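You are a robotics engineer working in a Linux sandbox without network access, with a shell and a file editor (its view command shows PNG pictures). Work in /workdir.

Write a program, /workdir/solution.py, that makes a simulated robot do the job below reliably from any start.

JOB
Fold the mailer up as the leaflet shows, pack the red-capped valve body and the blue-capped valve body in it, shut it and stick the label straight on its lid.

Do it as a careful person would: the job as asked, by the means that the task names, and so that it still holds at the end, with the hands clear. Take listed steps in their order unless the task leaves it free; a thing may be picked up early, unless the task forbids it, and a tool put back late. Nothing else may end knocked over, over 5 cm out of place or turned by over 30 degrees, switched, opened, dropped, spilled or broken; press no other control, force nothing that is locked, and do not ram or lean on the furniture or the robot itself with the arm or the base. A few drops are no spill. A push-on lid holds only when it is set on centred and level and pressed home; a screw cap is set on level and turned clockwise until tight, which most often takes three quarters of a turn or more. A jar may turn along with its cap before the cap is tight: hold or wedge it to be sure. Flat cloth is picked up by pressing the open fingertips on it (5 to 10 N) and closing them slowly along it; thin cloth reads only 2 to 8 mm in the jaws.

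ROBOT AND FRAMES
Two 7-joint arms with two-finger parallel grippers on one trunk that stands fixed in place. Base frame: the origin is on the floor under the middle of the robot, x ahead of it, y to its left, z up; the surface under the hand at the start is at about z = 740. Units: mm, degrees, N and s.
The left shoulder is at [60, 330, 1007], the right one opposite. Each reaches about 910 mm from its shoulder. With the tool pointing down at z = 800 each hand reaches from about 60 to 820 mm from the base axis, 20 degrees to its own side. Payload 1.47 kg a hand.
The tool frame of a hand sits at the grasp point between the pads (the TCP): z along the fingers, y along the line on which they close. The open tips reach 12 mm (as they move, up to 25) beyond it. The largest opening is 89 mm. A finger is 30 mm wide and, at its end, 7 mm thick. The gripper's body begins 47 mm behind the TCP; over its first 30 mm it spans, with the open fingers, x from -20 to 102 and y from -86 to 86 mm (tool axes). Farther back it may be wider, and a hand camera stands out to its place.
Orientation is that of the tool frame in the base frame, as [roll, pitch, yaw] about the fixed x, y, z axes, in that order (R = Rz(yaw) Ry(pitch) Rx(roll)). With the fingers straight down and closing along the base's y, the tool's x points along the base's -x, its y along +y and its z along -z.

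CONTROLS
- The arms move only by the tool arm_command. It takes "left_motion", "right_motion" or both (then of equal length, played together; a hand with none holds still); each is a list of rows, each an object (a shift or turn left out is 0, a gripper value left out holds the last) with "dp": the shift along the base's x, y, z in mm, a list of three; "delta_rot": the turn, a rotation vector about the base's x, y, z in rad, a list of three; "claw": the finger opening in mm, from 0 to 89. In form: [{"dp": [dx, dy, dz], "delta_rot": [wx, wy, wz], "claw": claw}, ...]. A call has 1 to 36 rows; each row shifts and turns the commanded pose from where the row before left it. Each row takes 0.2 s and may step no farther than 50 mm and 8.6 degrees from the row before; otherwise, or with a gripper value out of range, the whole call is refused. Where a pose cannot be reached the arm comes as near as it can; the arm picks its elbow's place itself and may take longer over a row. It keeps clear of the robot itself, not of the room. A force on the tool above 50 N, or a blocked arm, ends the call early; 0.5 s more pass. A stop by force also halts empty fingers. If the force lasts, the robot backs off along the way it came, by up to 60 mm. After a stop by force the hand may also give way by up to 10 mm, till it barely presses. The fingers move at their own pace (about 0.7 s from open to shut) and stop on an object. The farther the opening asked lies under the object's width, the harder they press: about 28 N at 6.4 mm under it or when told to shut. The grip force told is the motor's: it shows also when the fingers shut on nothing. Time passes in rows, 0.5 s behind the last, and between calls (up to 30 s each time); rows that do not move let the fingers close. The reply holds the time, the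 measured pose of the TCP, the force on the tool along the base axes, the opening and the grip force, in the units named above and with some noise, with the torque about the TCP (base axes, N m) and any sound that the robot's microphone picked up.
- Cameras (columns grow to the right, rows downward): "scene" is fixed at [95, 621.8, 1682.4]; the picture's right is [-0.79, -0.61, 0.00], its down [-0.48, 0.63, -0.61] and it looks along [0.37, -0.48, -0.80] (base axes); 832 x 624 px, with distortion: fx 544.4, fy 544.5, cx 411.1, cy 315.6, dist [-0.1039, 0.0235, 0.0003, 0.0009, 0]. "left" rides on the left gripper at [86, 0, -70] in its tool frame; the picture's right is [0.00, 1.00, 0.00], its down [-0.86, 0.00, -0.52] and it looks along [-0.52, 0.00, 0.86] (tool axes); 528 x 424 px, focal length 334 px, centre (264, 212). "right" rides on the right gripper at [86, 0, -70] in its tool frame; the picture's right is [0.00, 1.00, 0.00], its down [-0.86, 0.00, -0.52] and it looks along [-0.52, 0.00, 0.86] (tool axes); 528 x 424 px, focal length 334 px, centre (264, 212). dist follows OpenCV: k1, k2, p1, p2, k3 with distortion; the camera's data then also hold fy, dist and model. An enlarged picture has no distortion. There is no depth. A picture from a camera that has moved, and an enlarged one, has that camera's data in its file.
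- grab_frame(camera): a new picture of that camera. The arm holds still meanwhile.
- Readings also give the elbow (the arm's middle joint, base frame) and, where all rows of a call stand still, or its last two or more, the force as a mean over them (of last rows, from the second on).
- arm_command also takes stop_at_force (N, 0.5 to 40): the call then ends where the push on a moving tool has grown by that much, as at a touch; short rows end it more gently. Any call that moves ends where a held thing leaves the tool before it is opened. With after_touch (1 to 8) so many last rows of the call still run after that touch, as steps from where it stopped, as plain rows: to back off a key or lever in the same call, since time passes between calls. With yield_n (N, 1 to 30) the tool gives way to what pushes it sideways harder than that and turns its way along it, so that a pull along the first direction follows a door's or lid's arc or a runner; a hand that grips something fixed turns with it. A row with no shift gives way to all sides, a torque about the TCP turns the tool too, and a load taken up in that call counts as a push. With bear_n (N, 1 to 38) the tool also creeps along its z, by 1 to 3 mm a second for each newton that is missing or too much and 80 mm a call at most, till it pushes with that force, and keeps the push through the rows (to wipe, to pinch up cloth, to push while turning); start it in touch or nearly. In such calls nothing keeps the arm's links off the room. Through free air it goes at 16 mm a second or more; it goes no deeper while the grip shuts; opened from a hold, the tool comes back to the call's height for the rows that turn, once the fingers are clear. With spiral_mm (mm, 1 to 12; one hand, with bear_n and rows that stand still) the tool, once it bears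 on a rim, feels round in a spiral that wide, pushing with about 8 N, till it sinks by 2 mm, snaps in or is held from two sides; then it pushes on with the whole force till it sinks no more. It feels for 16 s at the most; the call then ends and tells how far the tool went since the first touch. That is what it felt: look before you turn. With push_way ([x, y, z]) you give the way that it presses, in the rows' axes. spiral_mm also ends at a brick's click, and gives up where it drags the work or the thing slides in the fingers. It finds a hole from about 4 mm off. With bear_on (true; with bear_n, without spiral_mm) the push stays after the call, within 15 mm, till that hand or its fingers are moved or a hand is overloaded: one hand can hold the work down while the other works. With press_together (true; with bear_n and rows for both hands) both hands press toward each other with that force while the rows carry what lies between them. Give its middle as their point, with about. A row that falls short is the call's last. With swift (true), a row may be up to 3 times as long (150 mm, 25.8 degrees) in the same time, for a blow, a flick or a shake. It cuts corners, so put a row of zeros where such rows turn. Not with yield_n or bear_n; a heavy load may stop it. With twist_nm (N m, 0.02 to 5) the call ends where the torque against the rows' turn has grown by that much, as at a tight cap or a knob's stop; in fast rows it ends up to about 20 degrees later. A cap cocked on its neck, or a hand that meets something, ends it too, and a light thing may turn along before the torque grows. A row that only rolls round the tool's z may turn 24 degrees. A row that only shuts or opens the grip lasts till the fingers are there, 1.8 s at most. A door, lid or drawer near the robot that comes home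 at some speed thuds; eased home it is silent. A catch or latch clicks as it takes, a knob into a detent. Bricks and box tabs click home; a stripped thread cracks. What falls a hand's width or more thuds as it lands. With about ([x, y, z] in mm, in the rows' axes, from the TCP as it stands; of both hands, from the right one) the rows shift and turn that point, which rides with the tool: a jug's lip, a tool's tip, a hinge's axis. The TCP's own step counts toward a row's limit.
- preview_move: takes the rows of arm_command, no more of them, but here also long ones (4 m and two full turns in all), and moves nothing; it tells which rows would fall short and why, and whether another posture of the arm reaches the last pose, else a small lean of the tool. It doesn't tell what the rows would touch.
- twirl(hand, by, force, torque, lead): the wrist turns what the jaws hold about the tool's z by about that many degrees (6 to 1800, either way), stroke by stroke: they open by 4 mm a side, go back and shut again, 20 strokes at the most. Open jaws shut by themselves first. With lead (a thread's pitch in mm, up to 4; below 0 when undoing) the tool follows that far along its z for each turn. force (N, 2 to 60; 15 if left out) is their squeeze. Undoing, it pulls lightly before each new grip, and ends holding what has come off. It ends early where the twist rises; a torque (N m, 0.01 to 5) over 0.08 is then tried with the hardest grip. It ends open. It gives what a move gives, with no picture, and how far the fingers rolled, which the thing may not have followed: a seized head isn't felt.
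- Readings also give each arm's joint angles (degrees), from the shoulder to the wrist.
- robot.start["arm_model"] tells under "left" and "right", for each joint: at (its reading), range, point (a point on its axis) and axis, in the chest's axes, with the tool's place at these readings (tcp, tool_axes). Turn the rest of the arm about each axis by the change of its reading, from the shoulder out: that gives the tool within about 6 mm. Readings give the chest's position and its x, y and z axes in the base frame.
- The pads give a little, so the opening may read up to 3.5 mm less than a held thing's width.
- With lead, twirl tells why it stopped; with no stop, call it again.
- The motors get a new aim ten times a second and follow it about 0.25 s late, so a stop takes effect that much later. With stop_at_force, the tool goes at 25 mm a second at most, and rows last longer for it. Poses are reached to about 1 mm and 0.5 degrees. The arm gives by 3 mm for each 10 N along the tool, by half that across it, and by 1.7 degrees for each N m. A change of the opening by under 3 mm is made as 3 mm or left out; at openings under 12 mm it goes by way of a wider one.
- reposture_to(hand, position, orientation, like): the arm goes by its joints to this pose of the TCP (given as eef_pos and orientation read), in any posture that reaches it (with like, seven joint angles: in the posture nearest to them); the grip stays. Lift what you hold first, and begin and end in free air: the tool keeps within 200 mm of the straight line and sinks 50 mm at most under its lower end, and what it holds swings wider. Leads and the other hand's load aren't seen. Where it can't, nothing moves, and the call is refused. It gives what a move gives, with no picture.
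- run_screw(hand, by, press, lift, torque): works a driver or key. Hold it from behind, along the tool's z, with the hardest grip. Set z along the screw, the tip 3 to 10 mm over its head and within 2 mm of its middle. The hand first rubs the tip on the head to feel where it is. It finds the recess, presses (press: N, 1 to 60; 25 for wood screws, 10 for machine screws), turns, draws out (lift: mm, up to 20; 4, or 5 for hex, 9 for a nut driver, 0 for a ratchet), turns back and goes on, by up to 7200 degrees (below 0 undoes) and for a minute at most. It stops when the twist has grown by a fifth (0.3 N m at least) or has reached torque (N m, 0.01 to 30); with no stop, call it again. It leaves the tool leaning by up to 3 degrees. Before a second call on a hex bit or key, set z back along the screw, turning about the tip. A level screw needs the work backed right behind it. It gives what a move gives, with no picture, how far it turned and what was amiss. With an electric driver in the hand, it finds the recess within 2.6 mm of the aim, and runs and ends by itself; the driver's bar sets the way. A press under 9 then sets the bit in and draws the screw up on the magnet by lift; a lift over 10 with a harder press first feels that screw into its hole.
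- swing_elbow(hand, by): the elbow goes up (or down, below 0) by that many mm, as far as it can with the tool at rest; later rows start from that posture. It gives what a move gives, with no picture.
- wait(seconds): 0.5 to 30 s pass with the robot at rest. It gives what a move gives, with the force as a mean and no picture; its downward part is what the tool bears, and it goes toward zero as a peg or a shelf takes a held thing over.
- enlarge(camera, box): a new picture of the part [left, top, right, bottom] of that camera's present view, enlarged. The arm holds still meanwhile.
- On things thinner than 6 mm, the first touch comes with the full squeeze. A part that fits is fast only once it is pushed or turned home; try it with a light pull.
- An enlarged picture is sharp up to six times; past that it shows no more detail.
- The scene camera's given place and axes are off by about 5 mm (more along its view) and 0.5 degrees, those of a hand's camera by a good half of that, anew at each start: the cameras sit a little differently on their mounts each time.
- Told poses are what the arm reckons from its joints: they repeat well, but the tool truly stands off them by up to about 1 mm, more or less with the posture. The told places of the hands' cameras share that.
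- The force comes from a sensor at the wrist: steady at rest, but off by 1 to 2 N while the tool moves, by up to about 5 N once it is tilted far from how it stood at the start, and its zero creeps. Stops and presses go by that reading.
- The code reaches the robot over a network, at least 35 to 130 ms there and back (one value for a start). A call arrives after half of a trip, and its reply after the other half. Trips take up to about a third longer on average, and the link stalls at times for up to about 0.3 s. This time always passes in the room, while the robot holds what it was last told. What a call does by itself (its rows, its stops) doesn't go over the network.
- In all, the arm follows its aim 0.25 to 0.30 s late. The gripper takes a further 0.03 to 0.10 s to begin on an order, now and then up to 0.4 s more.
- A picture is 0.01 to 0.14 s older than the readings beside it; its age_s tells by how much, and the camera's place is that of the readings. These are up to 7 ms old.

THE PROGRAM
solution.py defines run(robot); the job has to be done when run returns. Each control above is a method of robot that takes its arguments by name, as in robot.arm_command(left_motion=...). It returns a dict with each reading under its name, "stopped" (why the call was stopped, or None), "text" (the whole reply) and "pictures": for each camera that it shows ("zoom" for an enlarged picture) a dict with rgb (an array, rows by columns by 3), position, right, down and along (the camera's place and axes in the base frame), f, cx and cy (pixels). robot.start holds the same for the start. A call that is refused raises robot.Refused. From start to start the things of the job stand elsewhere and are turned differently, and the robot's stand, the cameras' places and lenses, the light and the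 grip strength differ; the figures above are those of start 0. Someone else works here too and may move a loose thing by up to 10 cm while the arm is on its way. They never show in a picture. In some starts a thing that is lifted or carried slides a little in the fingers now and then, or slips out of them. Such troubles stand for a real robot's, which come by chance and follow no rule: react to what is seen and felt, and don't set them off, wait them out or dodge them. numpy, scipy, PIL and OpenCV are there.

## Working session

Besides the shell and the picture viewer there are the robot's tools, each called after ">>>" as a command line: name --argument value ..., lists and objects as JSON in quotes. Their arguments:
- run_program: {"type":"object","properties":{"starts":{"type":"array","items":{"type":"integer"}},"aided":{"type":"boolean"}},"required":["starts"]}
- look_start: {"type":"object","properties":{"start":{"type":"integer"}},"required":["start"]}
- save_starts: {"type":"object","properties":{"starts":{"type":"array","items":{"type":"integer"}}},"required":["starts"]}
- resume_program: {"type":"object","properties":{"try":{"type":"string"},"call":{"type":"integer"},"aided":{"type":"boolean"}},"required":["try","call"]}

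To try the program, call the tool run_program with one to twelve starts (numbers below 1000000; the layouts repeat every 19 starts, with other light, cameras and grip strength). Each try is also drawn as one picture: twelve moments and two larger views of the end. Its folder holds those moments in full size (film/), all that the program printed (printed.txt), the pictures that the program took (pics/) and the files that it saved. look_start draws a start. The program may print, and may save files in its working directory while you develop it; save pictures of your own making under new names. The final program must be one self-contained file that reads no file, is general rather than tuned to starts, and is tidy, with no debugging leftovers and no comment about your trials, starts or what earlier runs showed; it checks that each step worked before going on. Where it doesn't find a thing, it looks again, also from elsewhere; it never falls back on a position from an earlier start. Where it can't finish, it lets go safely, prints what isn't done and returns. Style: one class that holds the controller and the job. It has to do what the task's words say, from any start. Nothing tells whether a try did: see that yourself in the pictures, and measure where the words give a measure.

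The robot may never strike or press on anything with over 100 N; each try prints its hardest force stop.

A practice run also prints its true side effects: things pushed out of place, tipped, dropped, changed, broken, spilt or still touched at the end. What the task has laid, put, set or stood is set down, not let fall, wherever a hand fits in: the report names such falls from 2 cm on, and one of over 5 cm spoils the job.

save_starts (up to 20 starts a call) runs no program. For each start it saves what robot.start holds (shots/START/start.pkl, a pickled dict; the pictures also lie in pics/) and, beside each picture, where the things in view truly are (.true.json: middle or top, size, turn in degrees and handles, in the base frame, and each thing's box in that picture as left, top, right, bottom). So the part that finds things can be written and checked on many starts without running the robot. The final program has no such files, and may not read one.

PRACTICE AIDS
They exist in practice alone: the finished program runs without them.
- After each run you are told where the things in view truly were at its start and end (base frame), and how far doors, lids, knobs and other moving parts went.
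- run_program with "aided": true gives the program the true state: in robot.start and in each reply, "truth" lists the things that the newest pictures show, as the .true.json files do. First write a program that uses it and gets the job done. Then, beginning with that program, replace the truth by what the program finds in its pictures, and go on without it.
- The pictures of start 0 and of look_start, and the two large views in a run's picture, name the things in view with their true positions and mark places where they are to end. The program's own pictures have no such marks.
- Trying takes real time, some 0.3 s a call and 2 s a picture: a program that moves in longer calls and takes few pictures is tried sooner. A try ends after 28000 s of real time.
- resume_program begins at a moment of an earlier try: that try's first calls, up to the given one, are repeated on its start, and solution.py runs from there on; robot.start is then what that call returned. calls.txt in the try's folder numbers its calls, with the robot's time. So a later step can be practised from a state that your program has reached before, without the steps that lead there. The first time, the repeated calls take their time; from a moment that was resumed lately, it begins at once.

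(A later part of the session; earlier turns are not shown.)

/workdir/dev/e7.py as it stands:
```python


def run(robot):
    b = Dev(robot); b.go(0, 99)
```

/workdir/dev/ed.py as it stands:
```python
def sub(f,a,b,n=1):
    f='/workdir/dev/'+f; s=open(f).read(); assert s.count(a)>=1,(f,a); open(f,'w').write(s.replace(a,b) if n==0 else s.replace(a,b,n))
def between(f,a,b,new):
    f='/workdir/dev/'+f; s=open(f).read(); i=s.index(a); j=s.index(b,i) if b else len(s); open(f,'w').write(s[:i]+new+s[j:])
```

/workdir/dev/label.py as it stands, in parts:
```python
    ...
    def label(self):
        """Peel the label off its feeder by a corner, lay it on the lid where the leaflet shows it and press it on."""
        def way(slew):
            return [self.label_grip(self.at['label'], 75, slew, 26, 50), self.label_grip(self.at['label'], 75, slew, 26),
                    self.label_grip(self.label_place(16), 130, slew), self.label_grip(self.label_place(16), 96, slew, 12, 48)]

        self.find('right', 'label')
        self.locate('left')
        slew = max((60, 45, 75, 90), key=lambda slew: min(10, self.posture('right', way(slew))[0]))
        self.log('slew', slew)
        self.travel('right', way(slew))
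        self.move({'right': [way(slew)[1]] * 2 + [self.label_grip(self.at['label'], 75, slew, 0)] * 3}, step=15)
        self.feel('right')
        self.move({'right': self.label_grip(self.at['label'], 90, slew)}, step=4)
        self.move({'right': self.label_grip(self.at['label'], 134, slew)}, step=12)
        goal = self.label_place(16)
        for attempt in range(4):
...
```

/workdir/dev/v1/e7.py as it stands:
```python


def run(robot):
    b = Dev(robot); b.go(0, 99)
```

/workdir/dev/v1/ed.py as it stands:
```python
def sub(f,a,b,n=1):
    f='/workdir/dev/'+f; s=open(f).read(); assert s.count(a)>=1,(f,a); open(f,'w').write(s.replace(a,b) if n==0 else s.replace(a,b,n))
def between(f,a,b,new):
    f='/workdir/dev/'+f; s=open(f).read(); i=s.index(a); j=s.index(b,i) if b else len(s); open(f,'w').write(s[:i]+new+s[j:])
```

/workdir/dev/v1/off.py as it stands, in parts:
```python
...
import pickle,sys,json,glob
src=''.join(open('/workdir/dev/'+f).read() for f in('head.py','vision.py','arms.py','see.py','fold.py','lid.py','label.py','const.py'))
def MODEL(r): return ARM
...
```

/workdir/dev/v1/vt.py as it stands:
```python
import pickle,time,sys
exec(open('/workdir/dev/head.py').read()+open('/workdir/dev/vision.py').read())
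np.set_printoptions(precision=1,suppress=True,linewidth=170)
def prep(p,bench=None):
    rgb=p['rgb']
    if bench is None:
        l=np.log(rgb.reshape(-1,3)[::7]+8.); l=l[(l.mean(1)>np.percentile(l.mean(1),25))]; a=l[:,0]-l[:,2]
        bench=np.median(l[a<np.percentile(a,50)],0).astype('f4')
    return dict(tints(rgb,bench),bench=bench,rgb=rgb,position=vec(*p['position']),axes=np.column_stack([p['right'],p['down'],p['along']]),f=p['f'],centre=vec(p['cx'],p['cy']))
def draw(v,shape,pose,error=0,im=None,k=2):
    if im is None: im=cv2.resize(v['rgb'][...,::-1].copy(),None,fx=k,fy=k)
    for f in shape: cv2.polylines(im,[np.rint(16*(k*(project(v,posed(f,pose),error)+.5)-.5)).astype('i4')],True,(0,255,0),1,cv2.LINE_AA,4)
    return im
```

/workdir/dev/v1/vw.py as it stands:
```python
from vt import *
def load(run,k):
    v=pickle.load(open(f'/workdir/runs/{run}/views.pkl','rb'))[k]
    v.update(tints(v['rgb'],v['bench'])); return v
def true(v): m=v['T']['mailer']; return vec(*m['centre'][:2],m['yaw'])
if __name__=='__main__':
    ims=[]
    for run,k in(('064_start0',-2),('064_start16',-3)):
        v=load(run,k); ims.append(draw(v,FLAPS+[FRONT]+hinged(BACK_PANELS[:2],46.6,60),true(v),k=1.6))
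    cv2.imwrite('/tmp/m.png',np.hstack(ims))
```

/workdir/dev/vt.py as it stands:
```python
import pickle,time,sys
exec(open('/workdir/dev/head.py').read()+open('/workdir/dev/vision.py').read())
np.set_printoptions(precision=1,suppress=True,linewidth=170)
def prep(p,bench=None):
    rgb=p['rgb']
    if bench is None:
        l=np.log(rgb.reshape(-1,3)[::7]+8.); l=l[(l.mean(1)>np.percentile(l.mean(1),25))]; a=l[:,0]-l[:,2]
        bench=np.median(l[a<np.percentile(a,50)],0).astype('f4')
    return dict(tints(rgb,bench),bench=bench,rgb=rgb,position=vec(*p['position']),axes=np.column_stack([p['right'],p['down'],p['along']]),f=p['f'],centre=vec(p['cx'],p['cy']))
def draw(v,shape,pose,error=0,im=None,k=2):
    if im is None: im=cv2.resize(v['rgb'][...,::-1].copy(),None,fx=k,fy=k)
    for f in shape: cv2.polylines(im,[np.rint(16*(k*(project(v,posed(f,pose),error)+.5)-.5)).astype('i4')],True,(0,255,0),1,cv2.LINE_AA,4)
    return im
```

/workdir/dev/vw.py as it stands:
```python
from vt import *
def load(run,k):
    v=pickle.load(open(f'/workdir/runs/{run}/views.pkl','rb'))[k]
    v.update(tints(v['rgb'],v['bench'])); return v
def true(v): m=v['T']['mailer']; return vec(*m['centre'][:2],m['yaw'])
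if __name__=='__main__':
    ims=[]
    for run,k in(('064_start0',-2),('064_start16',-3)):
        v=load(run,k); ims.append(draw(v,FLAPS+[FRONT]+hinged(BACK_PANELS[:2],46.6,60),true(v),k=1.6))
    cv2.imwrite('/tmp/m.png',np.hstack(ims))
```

```bash
cd /workdir && dev/ps 4 5 6 | grep -vE 'match|grip off|place'; dev/rs 067 3 13 14
```

```text
255 #### 5 rolling the left side over
271 r [102.6 -46.5 68.1] F [-0.8 -0.2 3.2] w 3.1
278 l [-61.3 -11. 60.2] F [0.2 -1. 7.5] w 0.0
278 r [59. -46.8 45.2] F [0.5 0.9 -0.6] w 2.9
284 sprung 431,16,742/-96/1 bw=58 fw=89 lfe=87 liw=16 lwt=56 rbe=76 rfe=87 row=18
294 l [-105.2 -0.1 78.6] F [-0.5 -0.3 1.1] w 79.6
294 over 431,16,742/-96/1 bw=58 fw=89 lbe=78 lfe=87 liw=20 low=71 lwt=78 rbe=76 rfe=87 row=18
296 l [-82.9 3.2 43.1] F [-0.1 -0.5 1.6] w 55.6
296 over 431,15,742/-96/1 bw=58 fw=89 liw=29 lwt=99 rbe=76 rfe=87 row=18
300 False l [-106.6 4.3 31.8] F [1.2 -0.7 1.8] w 9.1
300 squeeze 431,16,742/-96/1 bw=58 fw=89 liw=110 lwt=70 rbe=76 rfe=87 row=18
301 heard: click
301 rolled 431,16,742/-96/1 bw=58 fw=89 liw=99 lwt=80 rbe=76 rfe=87 row=18
302 seated 431,16,742/-96/1 bw=58 fw=89 liw=99 lwt=80 rbe=76 rfe=87 row=18
302 end 431,16,742/-96/1 bw=58 fw=89 liw=99 lwt=80 rbe=76 rfe=87 row=18
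304 #### 6 rolling the right side over
318 pinch l [-60.2 -45.9 45.3] F [0.2 0.1 0. ] w 2.9
337 l [-102.9 -45.6 66.7] F [0.4 1. 3.3] w 3.1
344 r [60.5 -12.3 61. ] F [-0.4 -0.9 8.6] w 0.0
344 l [-60.3 -45.8 44.8] F [0. 0. -0.7] w 2.9
350 sprung 430,16,742/-96/0 bw=58 fw=90 liw=99 lwt=81 rfe=88 riw=17 rwt=55
360 r [106.1 0.1 78.7] F [0.6 0.3 1.3] w 80.3
360 over 430,16,742/-96/0 bw=58 fw=90 liw=99 rbe=77 riw=21 row=69 rwt=77
362 r [83.5 3.3 42.7] F [0.6 -0.4 1.3] w 54.3
362 over 430,15,742/-96/0 bw=58 fw=90 liw=99 riw=31 rwt=98
365 False r [104.6 4. 32.4] F [-3.4 -0.6 1.1] w 9.1
365 squeeze 430,14,742/-96/0 bw=58 fw=90 liw=98 riw=110 rwt=70
367 heard: click
367 rolled 430,16,742/-96/0 bw=58 fw=90 liw=98 riw=99 rwt=80
368 seated 430,16,742/-96/0 bw=58 fw=90 liw=98 riw=99 rwt=80
368 end 430,16,742/-96/0 bw=58 fw=90 liw=98 riw=99 rwt=80
resume at call 363
```

>>> resume_program --try "067_start3" --call 363 --aided true

```text
start 3: the program ran to its end; ended at 705 s after 39 calls; force stops 0; side effects: none; picture: runs/070_start3/film.png
truly, at the start (base frame, mm): mailer middle [357.0, 75.0, 741.0], turned -110.0 degrees; red-capped valve body middle [298.0, 304.0, 767.0], turned -41.0 degrees; mailer inside top [361.0, 73.0, 743.0], turned -110.0 degrees; blue-capped valve body middle [402.0, 527.0, 767.0], turned -66.0 degrees; label middle [441.0, -243.0, 815.0], turned -108.0 degrees; mailer lid middle [514.0, 18.0, 741.0], turned to -0.0 degrees (shut 90.0, open 0.0); mailer right lid wing middle [469.0, -98.0, 741.0], turned to 0.0 degrees (shut 90.0, open 0.0); mailer back wall middle [437.0, 46.0, 741.0], turned to -0.0 degrees (shut 90.0, open 0.0); mailer right back ear middle [392.0, -71.0, 741.0], turned to 0.0 degrees (shut 90.0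, open 0.0); mailer tuck flap middle [588.0, -10.0, 741.0], turned to -0.0 degrees (shut 90.0, open 0.0); mailer right outer wall middle [307.0, -62.0, 741.0], turned to -0.0 degrees (shut 90.0, open 0.0); leaflet middle [695.0, 448.0, 873.0], turned -94.0 degrees; mailer right wall top middle [293.0, -101.0, 741.0], turned to 0.0 degrees (shut 90.0, open 0.0); mailer left lid wing middle [555.0, 135.0, 741.0], turned to 0.0 degrees (shut 90.0, open 0.0); mailer left back ear middle [478.0, 164.0, 741.0], turned to 0.0 degrees (shut 90.0, open 0.0); label feeder middle [487.0, -257.0, 777.0], turned -108.0 degrees
truly, at the end (base frame, mm): mailer middle [459.0, 119.0, 741.0], turned -88.0 degrees; label middle [461.0, 93.0, 817.0], turned -86.0 degrees; mailer left wall top middle [456.0, 224.0, 817.0], turned to 83.3 degrees (shut 90.0, open 0.0); mailer left lid wing middle [459.0, 215.0, 788.0], turned to 91.5 degrees (shut 90.0, open 0.0); mailer left outer wall middle [456.0, 227.0, 779.0], turned to 89.7 degrees (shut 90.0, open 0.0); mailer left inner wall middle [456.0, 220.0, 781.0], turned to 96.1 degrees (shut 90.0, open 0.0); label feeder middle [487.0, -257.0, 777.0], turned -108.0 degrees; mailer lid middle [459.0, 119.0, 815.0], turned to 91.5 degrees (shut 90.0, open 0.0); mailer tuck flap middle [415.0, 117.0, 778.0], turned to 88.2 degrees (shut 90.0, open 0.0); mailer front wall middle [412.0, 117.0, 779.0], turned to 89.3 degrees (shut 90.0, open 0.0); mailer back wall middle [505.0, 120.0, 779.0], turned to 91.0 degrees (shut 90.0, open 0.0); leaflet middle [695.0, 448.0, 873.0], turned -94.0 degrees; mailer right wall top middle [462.0, 14.0, 817.0], turned to 83.1 degrees (shut 90.0, open 0.0); mailer right inner wall middle [462.0, 17.0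, 781.0], turned to 96.3 degrees (shut 90.0, open 0.0); mailer right outer wall middle [462.0, 10.0, 779.0], turned to 89.7 degrees (shut 90.0, open 0.0)
truly, parts that move: mailer lid turns from 90 (shut) to 0 (open) degrees: -0 at the start, -1.9 to 91.5 on the way, 91.5 at the end; mailer right lid wing turns from 90 (shut) to 0 (open) degrees: 0 at the start, 0 to 157.2 on the way, 91.2 at the end; mailer back wall turns from 90 (shut) to 0 (open) degrees: -0 at the start, -0 to 126.2 on the way, 91 at the end; mailer right back ear turns from 90 (shut) to 0 (open) degrees: 0 at the start, 0 to 134.3 on the way, 89.4 at the end; mailer tuck flap turns from 90 (shut) to 0 (open) degrees: -0 at the start, -0 to 113.5 on the way, 88.2 at the end; mailer right outer wall turns from 90 (shut) to 0 (open) degrees: -0 at the start, -0.2 to 90.5 on the way, 89.7 at the end; mailer right wall top turns from 90 (shut) to 0 (open) degrees: 0 at the start, 0 to 100.6 on the way, 83.1 at the end; mailer left lid wing turns from 90 (shut) to 0 (open) degrees: 0 at the start, 0 to 157.5 on the way, 91.5 at the end
```

```bash
cd /workdir && dev/ps 3 13 13;  cat > /tmp/t.py <<'E'
from vw import *
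V=pickle.load(open('/workdir/runs/070_start3/views.pkl','rb'))
for v in V[2:]: print(v['T']['label'])
ims=[cv2.resize(cv2.convertScaleAbs(v['rgb'][20:270,170:370,::-1],alpha=1.2),None,fx=2,fy=2,interpolation=cv2.INTER_CUBIC) for v in V[-3:]]
cv2.imwrite('/tmp/m.png',np.hstack(ims))
E
dev/g /tmp/t.py
```

```text
634 #### 13 sticking the label on
637 spot label [440.8 -242.8 -108. ] 1.0 true [441. -243. -108.]
643 match [457.6 119.3 -88. ] 0.88 was [458.6 118.2 -88.2] true [459. 119. -88.]
643 slew 75
651 r [377.3 -64.6 78.1] F [1.1 -3.9 13.1] w 0.3
658 match [457.5 119.1 -88.1] 0.79 was [457.6 119.3 -88. ] true [459. 119. -88.]
658 label [457.9 97.1 -86.8] 0.67 true [458. 100. -86.]
659 match [457.5 119. -88. ] 0.79 was [457.5 119.1 -88.1] true [459. 119. -88.]
659 label [458.3 101.9 -88. ] 0.67 true [458. 104. -87.]
662 r [36.7 -26.5 115.2] F [1.2 -2.7 6.4] w 0.3
662 true [458. 104. -87.]
674 l [-24.8 6.9 80. ] F [1.1 -0.5 7.6] w 0.0
686 l [20.6 1.2 76.3] F [-1.7 -2.5 7. ] w 0.0
690 l [51.5 1.5 76.3] F [-2.2 -3.1 8.7] w 0.0
694 l [-16.1 1.1 76.4] F [-1.7 -2.7 6.9] w 0.0
703 match [458.2 119.6 -88. ] 0.88 was [457.5 119. -88. ] true [459. 119. -88.]
703 label [461.2 94.7 -86.3] 1.0 true [461. 93. -86.]
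703 label off [25. 2.2 0. ] 1.7142717160629388
705 end 459,119,741/-88/0 bw=91 fw=89 liw=96 llw=92 lwt=83 l=92 riw=96 rwt=83 tf=88
{'name': 'label', 'centre': [458.0, 100.0, 853.0], 'size': [100.0, 70.0, 0.0], 'yaw': -86.0, 'tilt': 26, 'foot_top_z': [831.0, 876.0]}
{'name': 'label', 'centre': [458.0, 104.0, 853.0], 'size': [100.0, 70.0, 0.0], 'yaw': -87.0, 'tilt': 26, 'foot_top_z': [831.0, 875.0]}
{'name': 'label', 'centre': [461.0, 93.0, 817.0], 'size': [100.0, 70.0, 0.0], 'yaw': -86.0, 'tilt': 2, 'foot_top_z': [815.0, 819.0]}
```

View /tmp/m.png

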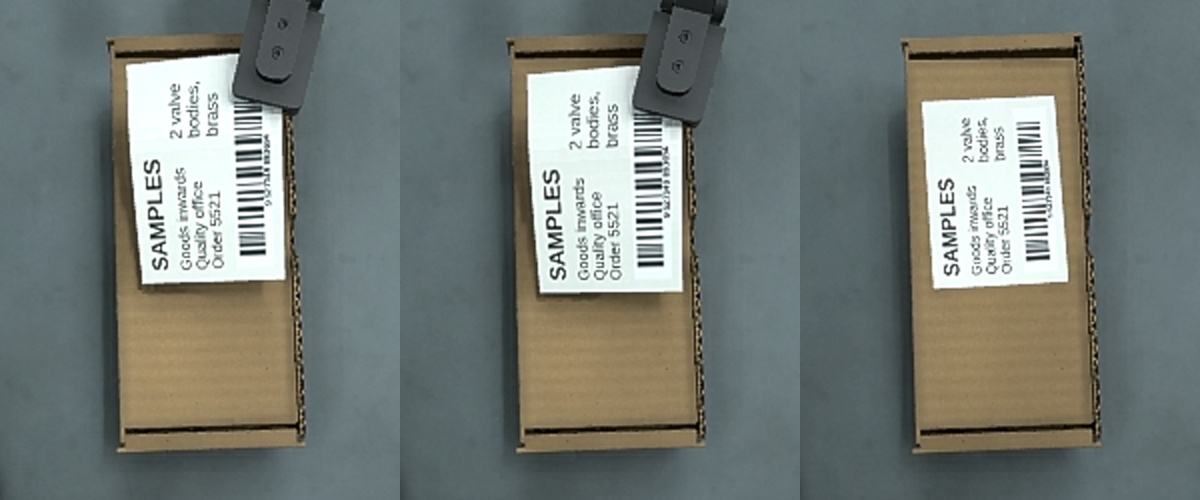

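```bash
cd /workdir/dev && python3 - <<'E'
from ed import *
sub('label.py',"slew = max((60, 45, 75, 90), key=lambda slew: min(10,","slew = max((54, 48, 60, 44, 41, 66, 72), key=lambda slew: min(5,")
E
cd ..; dev/b e7.py
```

```text
(no output)
```

>>> run_program --starts '[6,7,8,9,10,11]' --aided true

```text
start 6: the program ran to its end; ended at 710 s after 407 calls; force stops 0; side effects: none; picture: runs/071_start6/film.png
truly, at the start (base frame, mm): mailer middle [494.0, -72.0, 741.0], turned -98.0 degrees; red-capped valve body middle [647.0, 319.0, 767.0], turned -168.0 degrees; mailer inside top [498.0, -73.0, 743.0], turned -98.0 degrees; blue-capped valve body middle [430.0, 261.0, 767.0], turned -84.0 degrees; label middle [610.0, -397.0, 815.0], turned -52.0 degrees; mailer left inner wall middle [525.0, 152.0, 741.0], turned to 0.0 degrees (shut 90.0, open 0.0); mailer left wall top middle [519.0, 113.0, 741.0], turned to 0.0 degrees (shut 90.0, open 0.0); mailer left outer wall middle [514.0, 72.0, 741.0], turned to -0.0 degrees (shut 90.0, open 0.0); mailer left back ear middle [593.0, 41.0, 741.0], turned to 0.0 degrees (shut 90.0, open 0.0); mailer left front ear middle [429.0, 63.0, 741.0], turned to -0.0 degrees (shut 90.0, open 0.0); mailer left lid wing middle [674.0, 28.0, 741.0], turned to 0.0 degrees (shut 90.0, open 0.0); mailer right front ear middle [396.0, -185.0, 741.0], turned to -0.0 degrees (shut 90.0, open 0.0); mailer right outer wall middle [475.0, -217.0, 741.0], turned to -0.0 degrees (shut 90.0, open 0.0); mailer right wall top middle [469.0, -257.0, 741.0], turned to 0.0 degrees (shut 90.0, open 0.0); mailer right inner wall middle [464.0, -297.0, 741.0], turned to 0.0 degrees (shut 90.0, open 0.0); mailer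 right back ear middle [559.0, -208.0, 741.0], turned to 0.0 degrees (shut 90.0, open 0.0)
truly, at the end (base frame, mm): mailer middle [458.0, 82.0, 741.0], turned -89.0 degrees; label middle [461.0, 66.0, 817.0], turned -89.0 degrees; mailer left wall top middle [456.0, 188.0, 817.0], turned to 83.1 degrees (shut 90.0, open 0.0); mailer left lid wing middle [460.0, 179.0, 788.0], turned to 91.4 degrees (shut 90.0, open 0.0); mailer left outer wall middle [456.0, 191.0, 779.0], turned to 89.7 degrees (shut 90.0, open 0.0); mailer left inner wall middle [456.0, 184.0, 781.0], turned to 96.3 degrees (shut 90.0, open 0.0); mailer lid middle [459.0, 82.0, 815.0], turned to 91.5 degrees (shut 90.0, open 0.0); mailer tuck flap middle [415.0, 81.0, 778.0], turned to 88.2 degrees (shut 90.0, open 0.0); mailer front wall middle [412.0, 81.0, 779.0], turned to 89.3 degrees (shut 90.0, open 0.0); mailer back wall middle [504.0, 83.0, 779.0], turned to 91.0 degrees (shut 90.0, open 0.0); mailer right wall top middle [461.0, -23.0, 817.0], turned to 82.2 degrees (shut 90.0, open 0.0); label feeder middle [647.0, -367.0, 777.0], turned -52.0 degrees; mailer right outer wall middle [461.0, -26.0, 779.0], turned to 89.7 degrees (shut 90.0, open 0.0); mailer right lid wing middle [464.0, -14.0, 788.0], turned to 91.1 degrees (shut 90.0, open 0.0); mailer right inner wall middle [461.0, -19.0, 781.0], turned to 97.2 degrees (shut 90.0, open 0.0)
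truly, parts that move: mailer left inner wall turns from 90 (shut) to 0 (open) degrees: 0 at the start, -0.1 to 109.8 on the way, 96.3 at the end; mailer left wall top turns from 90 (shut) to 0 (open) degrees: 0 at the start, -0.1 to 100.4 on the way, 83.1 at the end; mailer left outer wall turns from 90 (shut) to 0 (open) degrees: -0 at the start, -0.3 to 90.3 on the way, 89.7 at the end; mailer left back ear turns from 90 (shut) to 0 (open) degrees: 0 at the start, 0 to 133.7 on the way, 89.4 at the end; mailer left front ear turns from 90 (shut) to 0 (open) degrees: -0 at the start, -0 to 148.3 on the way, 89.4 at the end; mailer left lid wing turns from 90 (shut) to 0 (open) degrees: 0 at the start, 0 to 158 on the way, 91.4 at the end; mailer right front ear turns from 90 (shut) to 0 (open) degrees: -0 at the start, -0 to 147.7 on the way, 89.4 at the end; mailer right outer wall turns from 90 (shut) to 0 (open) degrees: -0 at the start, -0.4 to 90.3 on the way, 89.7 at the end

start 7: the program ran to its end; ended at 697 s after 399 calls; force stops 0; side effects: none; picture: runs/071_start7/film.png
truly, at the start (base frame, mm): mailer middle [497.0, -48.0, 741.0], turned -102.0 degrees; red-capped valve body middle [671.0, 189.0, 767.0], turned 8.0 degrees; mailer inside top [501.0, -48.0, 743.0], turned -102.0 degrees; blue-capped valve body middle [596.0, 313.0, 767.0], turned -9.0 degrees; label middle [658.0, -431.0, 815.0], turned -102.0 degrees; mailer right front ear middle [390.0, -153.0, 741.0], turned to -0.0 degrees (shut 90.0, open 0.0); mailer right outer wall middle [466.0, -190.0, 741.0], turned to -0.0 degrees (shut 90.0, open 0.0); mailer right wall top middle [458.0, -230.0, 741.0], turned to 0.0 degrees (shut 90.0, open 0.0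); mailer front wall middle [415.0, -30.0, 741.0], turned to -0.0 degrees (shut 90.0, open 0.0); mailer right back ear middle [551.0, -187.0, 741.0], turned to 0.0 degrees (shut 90.0, open 0.0); mailer right inner wall middle [449.0, -269.0, 741.0], turned to 0.0 degrees (shut 90.0, open 0.0); mailer left front ear middle [443.0, 92.0, 741.0], turned to -0.0 degrees (shut 90.0, open 0.0); mailer left inner wall middle [545.0, 174.0, 741.0], turned to 0.0 degrees (shut 90.0, open 0.0); mailer left wall top middle [537.0, 135.0, 741.0], turned to 0.0 degrees (shut 90.0, open 0.0); mailer back wall middle [579.0, -65.0, 741.0], turned to -0.0 degrees (shut 90.0, open 0.0); mailer left outer wall middle [528.0, 95.0, 741.0], turned to -0.0 degrees (shut 90.0, open 0.0)
truly, at the end (base frame, mm): label middle [461.0, -16.0, 817.0], turned -88.0 degrees; mailer left wall top middle [455.0, 103.0, 817.0], turned to 83.1 degrees (shut 90.0, open 0.0); mailer right wall top middle [462.0, -107.0, 817.0], turned to 82.0 degrees (shut 90.0, open 0.0); mailer left outer wall middle [455.0, 106.0, 779.0], turned to 89.7 degrees (shut 90.0, open 0.0); mailer left lid wing middle [459.0, 95.0, 788.0], turned to 90.4 degrees (shut 90.0, open 0.0); mailer right outer wall middle [462.0, -110.0, 779.0], turned to 89.7 degrees (shut 90.0, open 0.0); mailer left inner wall middle [455.0, 99.0, 781.0], turned to 96.3 degrees (shut 90.0, open 0.0); mailer right lid wing middle [465.0, -98.0, 788.0], turned to 92.0 degrees (shut 90.0, open 0.0); mailer right inner wall middle [462.0, -103.0, 781.0], turned to 97.4 degrees (shut 90.0, open 0.0); mailer lid middle [459.0, -2.0, 815.0], turned to 91.5 degrees (shut 90.0, open 0.0); mailer front wall middle [412.0, -4.0, 779.0], turned to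 89.3 degrees (shut 90.0, open 0.0); mailer tuck flap middle [415.0, -3.0, 778.0], turned to 88.2 degrees (shut 90.0, open 0.0); mailer back wall middle [505.0, 0.0, 779.0], turned to 91.0 degrees (shut 90.0, open 0.0); label feeder middle [705.0, -441.0, 777.0], turned -102.0 degrees
truly, parts that move: mailer right front ear turns from 90 (shut) to 0 (open) degrees: -0 at the start, -0 to 148.4 on the way, 89.4 at the end; mailer right outer wall turns from 90 (shut) to 0 (open) degrees: -0 at the start, -0.7 to 90.2 on the way, 89.7 at the end; mailer right wall top turns from 90 (shut) to 0 (open) degrees: 0 at the start, 0 to 99.5 on the way, 82 at the end; mailer front wall turns from 90 (shut) to 0 (open) degrees: -0 at the start, -0 to 100.2 on the way, 89.3 at the end; mailer right back ear turns from 90 (shut) to 0 (open) degrees: 0 at the start, 0 to 134 on the way, 89.4 at the end; mailer right inner wall turns from 90 (shut) to 0 (open) degrees: 0 at the start, 0 to 109.1 on the way, 97.4 at the end; mailer left front ear turns from 90 (shut) to 0 (open) degrees: -0 at the start, -0 to 148.9 on the way, 89.4 at the end; mailer left inner wall turns from 90 (shut) to 0 (open) degrees: 0 at the start, -0.1 to 105.5 on the way, 96.3 at the end

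start 8: the program ran to its end; ended at 697 s after 391 calls; force stops 0; side effects: none; picture: runs/071_start8/film.png
truly, at the start (base frame, mm): mailer middle [550.0, -41.0, 741.0], turned -106.0 degrees; red-capped valve body middle [695.0, 268.0, 767.0], turned 90.0 degrees; mailer inside top [554.0, -42.0, 743.0], turned -106.0 degrees; blue-capped valve body middle [555.0, 371.0, 767.0], turned -166.0 degrees; label middle [487.0, -457.0, 815.0], turned -119.0 degrees; mailer left front ear middle [504.0, 102.0, 741.0], turned to -0.0 degrees (shut 90.0, open 0.0); mailer left inner wall middle [611.0, 178.0, 741.0], turned to 0.0 degrees (shut 90.0, open 0.0); mailer left wall top middle [600.0, 139.0, 741.0], turned to 0.0 degrees (shut 90.0, open 0.0); mailer left outer wall middle [589.0, 100.0, 741.0], turned to -0.0 degrees (shut 90.0, open 0.0); mailer right front ear middle [437.0, -139.0, 741.0], turned to -0.0 degrees (shut 90.0, open 0.0); mailer right outer wall middle [510.0, -181.0, 741.0], turned to -0.0 degrees (shut 90.0, open 0.0); mailer right wall top middle [499.0, -221.0, 741.0], turned to 0.0 degrees (shut 90.0, open 0.0); mailer right inner wall middle [489.0, -259.0, 741.0], turned to 0.0 degrees (shut 90.0, open 0.0); mailer front wall middle [469.0, -18.0, 741.0], turned to -0.0 degrees (shut 90.0, open 0.0); mailer left back ear middle [663.0, 58.0, 741.0], turned to 0.0 degrees (shut 90.0, open 0.0); mailer right back ear middle [595.0, -184.0, 741.0], turned to 0.0 degrees (shut 90.0, open 0.0)
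truly, at the end (base frame, mm): mailer middle [459.0, -38.0, 741.0], turned -88.0 degrees; label middle [461.0, -55.0, 817.0], turned -90.0 degrees; mailer right wall top middle [462.0, -143.0, 817.0], turned to 82.4 degrees (shut 90.0, open 0.0); mailer right lid wing middle [465.0, -134.0, 788.0], turned to 91.3 degrees (shut 90.0, open 0.0); mailer right outer wall middle [462.0, -146.0, 779.0], turned to 89.7 degrees (shut 90.0, open 0.0); mailer right inner wall middle [462.0, -139.0, 781.0], turned to 97.0 degrees (shut 90.0, open 0.0); mailer left wall top middle [455.0, 67.0, 817.0], turned to 82.9 degrees (shut 90.0, open 0.0); label feeder middle [529.0, -480.0, 777.0], turned -119.0 degrees; mailer left outer wall middle [455.0, 71.0, 779.0], turned to 89.7 degrees (shut 90.0, open 0.0); mailer lid middle [459.0, -38.0, 815.0], turned to 91.5 degrees (shut 90.0, open 0.0); mailer left lid wing middle [458.0, 58.0, 788.0], turned to 93.2 degrees (shut 90.0, open 0.0); mailer left inner wall middle [455.0, 63.0, 781.0], turned to 96.5 degrees (shut 90.0, open 0.0); mailer front wall middle [412.0, -39.0, 779.0], turned to 89.3 degrees (shut 90.0, open 0.0); mailer tuck flap middle [415.0, -39.0, 778.0], turned to 88.2 degrees (shut 90.0, open 0.0); mailer back wall middle [504.0, -36.0, 779.0], turned to 91.0 degrees (shut 90.0, open 0.0)
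truly, parts that move: mailer left front ear turns from 90 (shut) to 0 (open) degrees: -0 at the start, -0 to 147.3 on the way, 89.4 at the end; mailer left inner wall turns from 90 (shut) to 0 (open) degrees: 0 at the start, -0.1 to 109.3 on the way, 96.5 at the end; mailer left wall top turns from 90 (shut) to 0 (open) degrees: 0 at the start, -0.1 to 99.5 on the way, 82.9 at the end; mailer left outer wall turns from 90 (shut) to 0 (open) degrees: -0 at the start, -0.1 to 90.3 on the way, 89.7 at the end; mailer right front ear turns from 90 (shut) to 0 (open) degrees: -0 at the start, -0 to 149.4 on the way, 89.4 at the end; mailer right outer wall turns from 90 (shut) to 0 (open) degrees: -0 at the start, -0 to 90.3 on the way, 89.7 at the end; mailer right wall top turns from 90 (shut) to 0 (open) degrees: 0 at the start, 0 to 99.5 on the way, 82.4 at the end; mailer right inner wall turns from 90 (shut) to 0 (open) degrees: 0 at the start, 0 to 110.1 on the way, 97 at the end

start 9: the program ran to its end; ended at 710 s after 416 calls; force stops 0; side effects: none; picture: runs/071_start9/film.png
truly, at the start (base frame, mm): mailer middle [523.0, -67.0, 741.0], turned -65.0 degrees; red-capped valve body middle [387.0, 430.0, 767.0], turned -37.0 degrees; mailer inside top [527.0, -66.0, 743.0], turned -65.0 degrees; blue-capped valve body middle [427.0, 321.0, 767.0], turned 149.0 degrees; label middle [463.0, -449.0, 815.0], turned -80.0 degrees; mailer right front ear middle [500.0, -216.0, 741.0], turned to -0.0 degrees (shut 90.0, open 0.0); mailer front wall middle [447.0, -102.0, 741.0], turned to -0.0 degrees (shut 90.0, open 0.0); mailer right outer wall middle [584.0, -200.0, 741.0], turned to -0.0 degrees (shut 90.0, open 0.0);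 mailer left inner wall middle [429.0, 139.0, 741.0], turned to 0.0 degrees (shut 90.0, open 0.0); mailer right wall top middle [601.0, -237.0, 741.0], turned to 0.0 degrees (shut 90.0, open 0.0); mailer left wall top middle [445.0, 103.0, 741.0], turned to 0.0 degrees (shut 90.0, open 0.0); mailer left front ear middle [396.0, 12.0, 741.0], turned to -0.0 degrees (shut 90.0, open 0.0); mailer left outer wall middle [462.0, 65.0, 741.0], turned to -0.0 degrees (shut 90.0, open 0.0); mailer right inner wall middle [618.0, -273.0, 741.0], turned to 0.0 degrees (shut 90.0, open 0.0); mailer right back ear middle [650.0, -147.0, 741.0], turned to 0.0 degrees (shut 90.0, open 0.0); mailer back wall middle [600.0, -32.0, 741.0], turned to -0.0 degrees (shut 90.0, open 0.0)
truly, at the end (base frame, mm): mailer middle [459.0, 10.0, 741.0], turned -89.0 degrees; label middle [461.0, -7.0, 817.0], turned -89.0 degrees; mailer left wall top middle [457.0, 115.0, 817.0], turned to 83.6 degrees (shut 90.0, open 0.0); mailer right wall top middle [462.0, -96.0, 817.0], turned to 87.2 degrees (shut 90.0, open 0.0); label feeder middle [511.0, -440.0, 777.0], turned -80.0 degrees; mailer left outer wall middle [456.0, 118.0, 779.0], turned to 89.7 degrees (shut 90.0, open 0.0); mailer left lid wing middle [460.0, 105.0, 788.0], turned to 93.5 degrees (shut 90.0, open 0.0); mailer left inner wall middle [457.0, 111.0, 781.0], turned to 95.8 degrees (shut 90.0, open 0.0); mailer right outer wall middle [462.0, -99.0, 779.0], turned to 89.6 degrees (shut 90.0, open 0.0); mailer right lid wing middle [465.0, -86.0, 788.0], turned to 93.2 degrees (shut 90.0, open 0.0); mailer right inner wall middle [462.0, -92.0, 780.0], turned to 92.2 degrees (shut 90.0, open 0.0); mailer lid middle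 [459.0, 10.0, 815.0], turned to 91.5 degrees (shut 90.0, open 0.0); mailer tuck flap middle [415.0, 9.0, 778.0], turned to 88.2 degrees (shut 90.0, open 0.0); mailer front wall middle [412.0, 8.0, 779.0], turned to 89.3 degrees (shut 90.0, open 0.0); mailer back wall middle [505.0, 11.0, 779.0], turned to 91.0 degrees (shut 90.0, open 0.0)
truly, parts that move: mailer right front ear turns from 90 (shut) to 0 (open) degrees: -0 at the start, -0 to 150.3 on the way, 89.4 at the end; mailer front wall turns from 90 (shut) to 0 (open) degrees: -0 at the start, -0 to 102.1 on the way, 89.3 at the end; mailer right outer wall turns from 90 (shut) to 0 (open) degrees: -0 at the start, -0.3 to 90.3 on the way, 89.6 at the end; mailer left inner wall turns from 90 (shut) to 0 (open) degrees: 0 at the start, 0 to 108.8 on the way, 95.8 at the end; mailer right wall top turns from 90 (shut) to 0 (open) degrees: 0 at the start, 0 to 99.5 on the way, 87.2 at the end; mailer left wall top turns from 90 (shut) to 0 (open) degrees: 0 at the start, 0 to 100.4 on the way, 83.6 at the end; mailer left front ear turns from 90 (shut) to 0 (open) degrees: -0 at the start, -0 to 148 on the way, 89.4 at the end; mailer left outer wall turns from 90 (shut) to 0 (open) degrees: -0 at the start, -0 to 90.3 on the way, 89.7 at the end

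start 10: the program ran to its end; ended at 121 s after 84 calls; force stops 0; side effects: fo box is still touched; picture: runs/071_start10/film.png
truly, at the start (base frame, mm): mailer middle [394.0, 180.0, 741.0], turned -95.0 degrees; red-capped valve body middle [640.0, 285.0, 767.0], turned -14.0 degrees; mailer inside top [398.0, 179.0, 743.0], turned -95.0 degrees; blue-capped valve body middle [579.0, 443.0, 767.0], turned -90.0 degrees; label middle [641.0, -265.0, 815.0], turned -73.0 degrees; mailer left inner wall middle [416.0, 405.0, 741.0], turned to 0.0 degrees (shut 90.0, open 0.0); mailer left wall top middle [412.0, 366.0, 741.0], turned to 0.0 degrees (shut 90.0, open 0.0); mailer left outer wall middle [408.0, 325.0, 741.0], turned to -0.0 degrees (shut 90.0, open 0.0); mailer left back ear middle [488.0, 297.0, 741.0], turned to 0.0 degrees (shut 90.0, open 0.0); mailer left lid wing middle [570.0, 288.0, 741.0], turned to 0.0 degrees (shut 90.0, open 0.0); mailer right inner wall middle [373.0, -46.0, 741.0], turned to 0.0 degrees (shut 90.0, open 0.0); mailer left front ear middle [324.0, 312.0, 741.0], turned to -0.0 degrees (shut 90.0, open 0.0); mailer right wall top middle [376.0, -6.0, 741.0], turned to 0.0 degrees (shut 90.0, open 0.0); mailer right outer wall middle [380.0, 34.0, 741.0], turned to -0.0 degrees (shut 90.0, open 0.0); mailer right back ear middle [464.0, 47.0, 741.0], turned to 0.0 degrees (shut 90.0, open 0.0); mailer right front ear middle [300.0, 63.0, 741.0], turned to -0.0 degrees (shut 90.0, open 0.0)
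truly, at the end (base frame, mm): mailer middle [395.0, 180.0, 741.0], turned -96.0 degrees; red-capped valve body middle [678.0, 410.0, 767.0], turned -14.0 degrees; mailer inside top [399.0, 179.0, 743.0], turned -96.0 degrees; blue-capped valve body middle [600.0, 509.0, 767.0], turned -81.0 degrees; label middle [641.0, -265.0, 815.0], turned -73.0 degrees; mailer front wall middle [313.0, 188.0, 749.0], turned to 11.5 degrees (shut 90.0, open 0.0); mailer back wall middle [479.0, 171.0, 741.0], turned to 0.0 degrees (shut 90.0, open 0.0); mailer right front ear middle [302.0, 63.0, 749.0], turned to 0.0 degrees (shut 90.0, open 0.0); mailer right outer wall middle [381.0, 34.0, 741.0], turned to 0.0 degrees (shut 90.0, open 0.0); mailer right back ear middle [465.0, 47.0, 742.0], turned to 0.0 degrees (shut 90.0, open 0.0); mailer right wall top middle [377.0, -6.0, 742.0], turned to -0.0 degrees (shut 90.0, open 0.0); mailer left front ear middle [326.0, 313.0, 749.0], turned to 0.0 degrees (shut 90.0, open 0.0); mailer lid middle [561.0, 163.0, 742.0], turned to -0.0 degrees (shut 90.0, open 0.0); mailer left back ear middle [490.0, 296.0, 742.0], turned to 0.0 degrees (shut 90.0, open 0.0); mailer left outer wall middle [410.0, 325.0, 741.0], turned to 0.0 degrees (shut 90.0, open 0.0); mailer right lid wing middle [547.0, 40.0, 742.0], turned to 0.0 degrees (shut 90.0, open 0.0)
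truly, parts that move: mailer left inner wall turns from 90 (shut) to 0 (open) degrees: 0 at the start, 0 to 0 on the way, 0 at the end; mailer left wall top turns from 90 (shut) to 0 (open) degrees: 0 at the start, 0 to 0 on the way, 0 at the end; mailer left outer wall turns from 90 (shut) to 0 (open) degrees: -0 at the start, -0 to -0 on the way, 0 at the end; mailer left back ear turns from 90 (shut) to 0 (open) degrees: 0 at the start, 0 to 0 on the way, 0 at the end; mailer left lid wing turns from 90 (shut) to 0 (open) degrees: 0 at the start, 0 to 0 on the way, 0 at the end; mailer right inner wall turns from 90 (shut) to 0 (open) degrees: 0 at the start, 0 to 0 on the way, -0 at the end; mailer left front ear turns from 90 (shut) to 0 (open) degrees: -0 at the start, -0 to -0 on the way, 0 at the end; mailer right wall top turns from 90 (shut) to 0 (open) degrees: 0 at the start, 0 to 0 on the way, -0 at the end
TROUBLE raising the front wall an arm does not reach

start 11: the program ran to its end; ended at 678 s after 401 calls; force stops 0; side effects: none; picture: runs/071_start11/film.png
truly, at the start (base frame, mm): mailer middle [482.0, -99.0, 741.0], turned -107.0 degrees; red-capped valve body middle [360.0, 103.0, 767.0], turned 153.0 degrees; mailer inside top [486.0, -100.0, 743.0], turned -107.0 degrees; blue-capped valve body middle [550.0, 362.0, 767.0], turned -97.0 degrees; label middle [486.0, -442.0, 815.0], turned -115.0 degrees; mailer right outer wall middle [438.0, -239.0, 741.0], turned to -0.0 degrees (shut 90.0, open 0.0); mailer right front ear middle [366.0, -194.0, 741.0], turned to -0.0 degrees (shut 90.0, open 0.0); mailer left front ear middle [440.0, 45.0, 741.0], turned to -0.0 degrees (shut 90.0, open 0.0); mailer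 right wall top middle [426.0, -278.0, 741.0], turned to 0.0 degrees (shut 90.0, open 0.0); mailer front wall middle [402.0, -74.0, 741.0], turned to -0.0 degrees (shut 90.0, open 0.0); mailer right back ear middle [523.0, -243.0, 741.0], turned to 0.0 degrees (shut 90.0, open 0.0); mailer right inner wall middle [414.0, -316.0, 741.0], turned to 0.0 degrees (shut 90.0, open 0.0); mailer back wall middle [562.0, -124.0, 741.0], turned to -0.0 degrees (shut 90.0, open 0.0); mailer left wall top middle [537.0, 79.0, 741.0], turned to 0.0 degrees (shut 90.0, open 0.0); mailer left outer wall middle [525.0, 40.0, 741.0], turned to -0.0 degrees (shut 90.0, open 0.0); mailer left inner wall middle [549.0, 117.0, 741.0], turned to 0.0 degrees (shut 90.0, open 0.0)
truly, at the end (base frame, mm): mailer middle [459.0, -15.0, 741.0], turned -88.0 degrees; label middle [462.0, -29.0, 817.0], turned -90.0 degrees; mailer right wall top middle [462.0, -120.0, 817.0], turned to 84.3 degrees (shut 90.0, open 0.0); mailer left wall top middle [456.0, 90.0, 817.0], turned to 84.4 degrees (shut 90.0, open 0.0); mailer right outer wall middle [462.0, -124.0, 779.0], turned to 89.7 degrees (shut 90.0, open 0.0); mailer right lid wing middle [465.0, -111.0, 788.0], turned to 92.6 degrees (shut 90.0, open 0.0); mailer right inner wall middle [462.0, -116.0, 781.0], turned to 95.1 degrees (shut 90.0, open 0.0); mailer left outer wall middle [456.0, 93.0, 779.0], turned to 89.7 degrees (shut 90.0, open 0.0); mailer left lid wing middle [459.0, 81.0, 788.0], turned to 91.2 degrees (shut 90.0, open 0.0); mailer left inner wall middle [456.0, 86.0, 781.0], turned to 95.0 degrees (shut 90.0, open 0.0); label feeder middle [529.0, -462.0, 777.0], turned -115.0 degrees; mailer lid middle [459.0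, -15.0, 815.0], turned to 91.5 degrees (shut 90.0, open 0.0); mailer front wall middle [412.0, -17.0, 779.0], turned to 89.3 degrees (shut 90.0, open 0.0); mailer tuck flap middle [415.0, -16.0, 778.0], turned to 88.2 degrees (shut 90.0, open 0.0); mailer back wall middle [505.0, -14.0, 779.0], turned to 91.0 degrees (shut 90.0, open 0.0)
truly, parts that move: mailer right outer wall turns from 90 (shut) to 0 (open) degrees: -0 at the start, -0.8 to 90.3 on the way, 89.7 at the end; mailer right front ear turns from 90 (shut) to 0 (open) degrees: -0 at the start, -0 to 150.1 on the way, 89.4 at the end; mailer left front ear turns from 90 (shut) to 0 (open) degrees: -0 at the start, -0 to 145.2 on the way, 89.4 at the end; mailer right wall top turns from 90 (shut) to 0 (open) degrees: 0 at the start, 0 to 100.2 on the way, 84.3 at the end; mailer front wall turns from 90 (shut) to 0 (open) degrees: -0 at the start, -0 to 99.2 on the way, 89.3 at the end; mailer right back ear turns from 90 (shut) to 0 (open) degrees: 0 at the start, 0 to 136.8 on the way, 89.4 at the end; mailer right inner wall turns from 90 (shut) to 0 (open) degrees: 0 at the start, 0 to 100.6 on the way, 95.1 at the end; mailer back wall turns from 90 (shut) to 0 (open) degrees: -0 at the start, -0 to 124.8 on the way, 91 at the end
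```

```bash
cd /workdir; N=14 dev/pp 'RETRY|travel|label off|slew|REFUSED|short by|left the tool|route|Carry' 150; dev/ps 10 1 1; cat runs/071_*/printed.txt
```

```text
== 071_start6
647 slew 48
647 travel right -23 [-43.6 43.7 3.4 64.8 61.7 119.1 -29.2]
708 label off [16.7 3.6 0. ] -0.7708990023909479
== 071_start7
601 stopped in row 2 (right hand): the held thing left the tool; the commanded pose is now the measured one
636 slew 54
695 label off [13.9 2.8 0. ] 0.09654748472924268
== 071_start8
598 stopped in row 5 (right hand): the held thing left the tool; the commanded pose is now the measured one
633 slew 54
694 label off [16.8 3.2 0. ] -1.653700089131945
== 071_start9
92 stopped in row 3 (right hand): the held thing left the tool; the commanded pose is now the measured one
300 stopped in row 4 (left hand): the held thing left the tool; the commanded pose is now the measured one
647 slew 54
708 label off [15.9 2.9 0. ] -0.9720502797109134
== 071_start10
112 stopped in row 3 (right hand): the held thing left the tool; the commanded pose is now the measured one
121 right hand out of reach, approached as far as the arm can: row 1 (row 1: the arm would meet the other arm; short by 5.0 mm and 1.0
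== 071_start11
117 travel left -10 [32.9 -9.5 -4.5 119.3 31.9 58.5 -95.7]
355 stopped in row 4 (right hand): the held thing left the tool; the commanded pose is now the measured one
618 slew 54
675 label off [14.1 3.4 0. ] -1.3158678224216658
46 #### 1 raising the front wall
46 place back wall [385. 176.5 -100. ] room 47.0
46 place sides [430. 180. -96.] room 137.0
46 park red valve [680.2 420. ]
51 spot red valve [642.3 296.6 -14.6] 0.91 true [642.8 296.2 -14. ]
52 spot red valve [642.3 294.8 -14.4] 0.68 true [642.8 296.2 -14. ]
55 red valve l [-138.4 235. 33.3] F [0.2 0.3 0. ] w 30.8
60 put l [-266.5 261.5 33.3] F [-0.1 -0.1 -1.8] w 30.8
62 spot red valve [680.2 421.5 -14.5] 0.88 true [680.8 421.2 -14. ]
62 park blue valve [610.6 510. ]
67 spot blue valve [590.6 443.7 -89.9] 0.81 true [590.5 443. -90. ]
69 spot blue valve [612.2 479.5 -83. ] 0.57 true [616.4 489.6 -82. ]
70 spot blue valve [629.3 510.5 -80.5] 0.57 true [630.4 513.8 -81. ]
71 spot blue valve [630.2 512.1 -80.7] 0.6 true [630.4 513.8 -81. ]
74 blue valve l [-353.8 202.8 33.3] F [-0.1 -0. -0.2] w 30.8
78 put l [-349.3 184.3 33.1] F [-0.1 0.5 -2. ] w 30.8
80 spot blue valve [611.3 511.3 -80.8] 0.78 true [611.4 510.8 -81. ]
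84 style ('right', 32, -1, 25) -4.2006022589504965
100 match [394.2 180.8 -95.8] 0.63 was [395.1 179.2 -95.4] true [394. 180. -95.]
103 l [31.3 -4.9 8.2] F [-2.6 0. 38.4] w 89.3
107 level True -6.9
110 edge r [31.1 -98.3 0.8] F [3. -10.7 5.9] w 46.0
112 stopped in row 3 (right hand): the held thing left the tool; the commanded pose is now the measured one
113 10 r [31.3 -97.5 13. ] F [2.8 -12.1 -0.6] w 45.6
113 0.8499782043116012
114 21 r [30.8 -94.2 28.1] F [3.5 -15.9 0.5] w 46.4
114 1.9967812553986692
116 32 r [30.8 -88.1 45.8] F [5. -15.7 4.3] w 46.0
116 1.9361071096398612
121 right hand out of reach, approached as far as the arm can: row 1 (row 1: the arm would meet the other arm; short by 5.0 m
121 TROUBLE raising the front wall RuntimeError('an arm does not reach')
121 395,180,741/-96/0 fw=12
TROUBLE raising the front wall an arm does not reach
```

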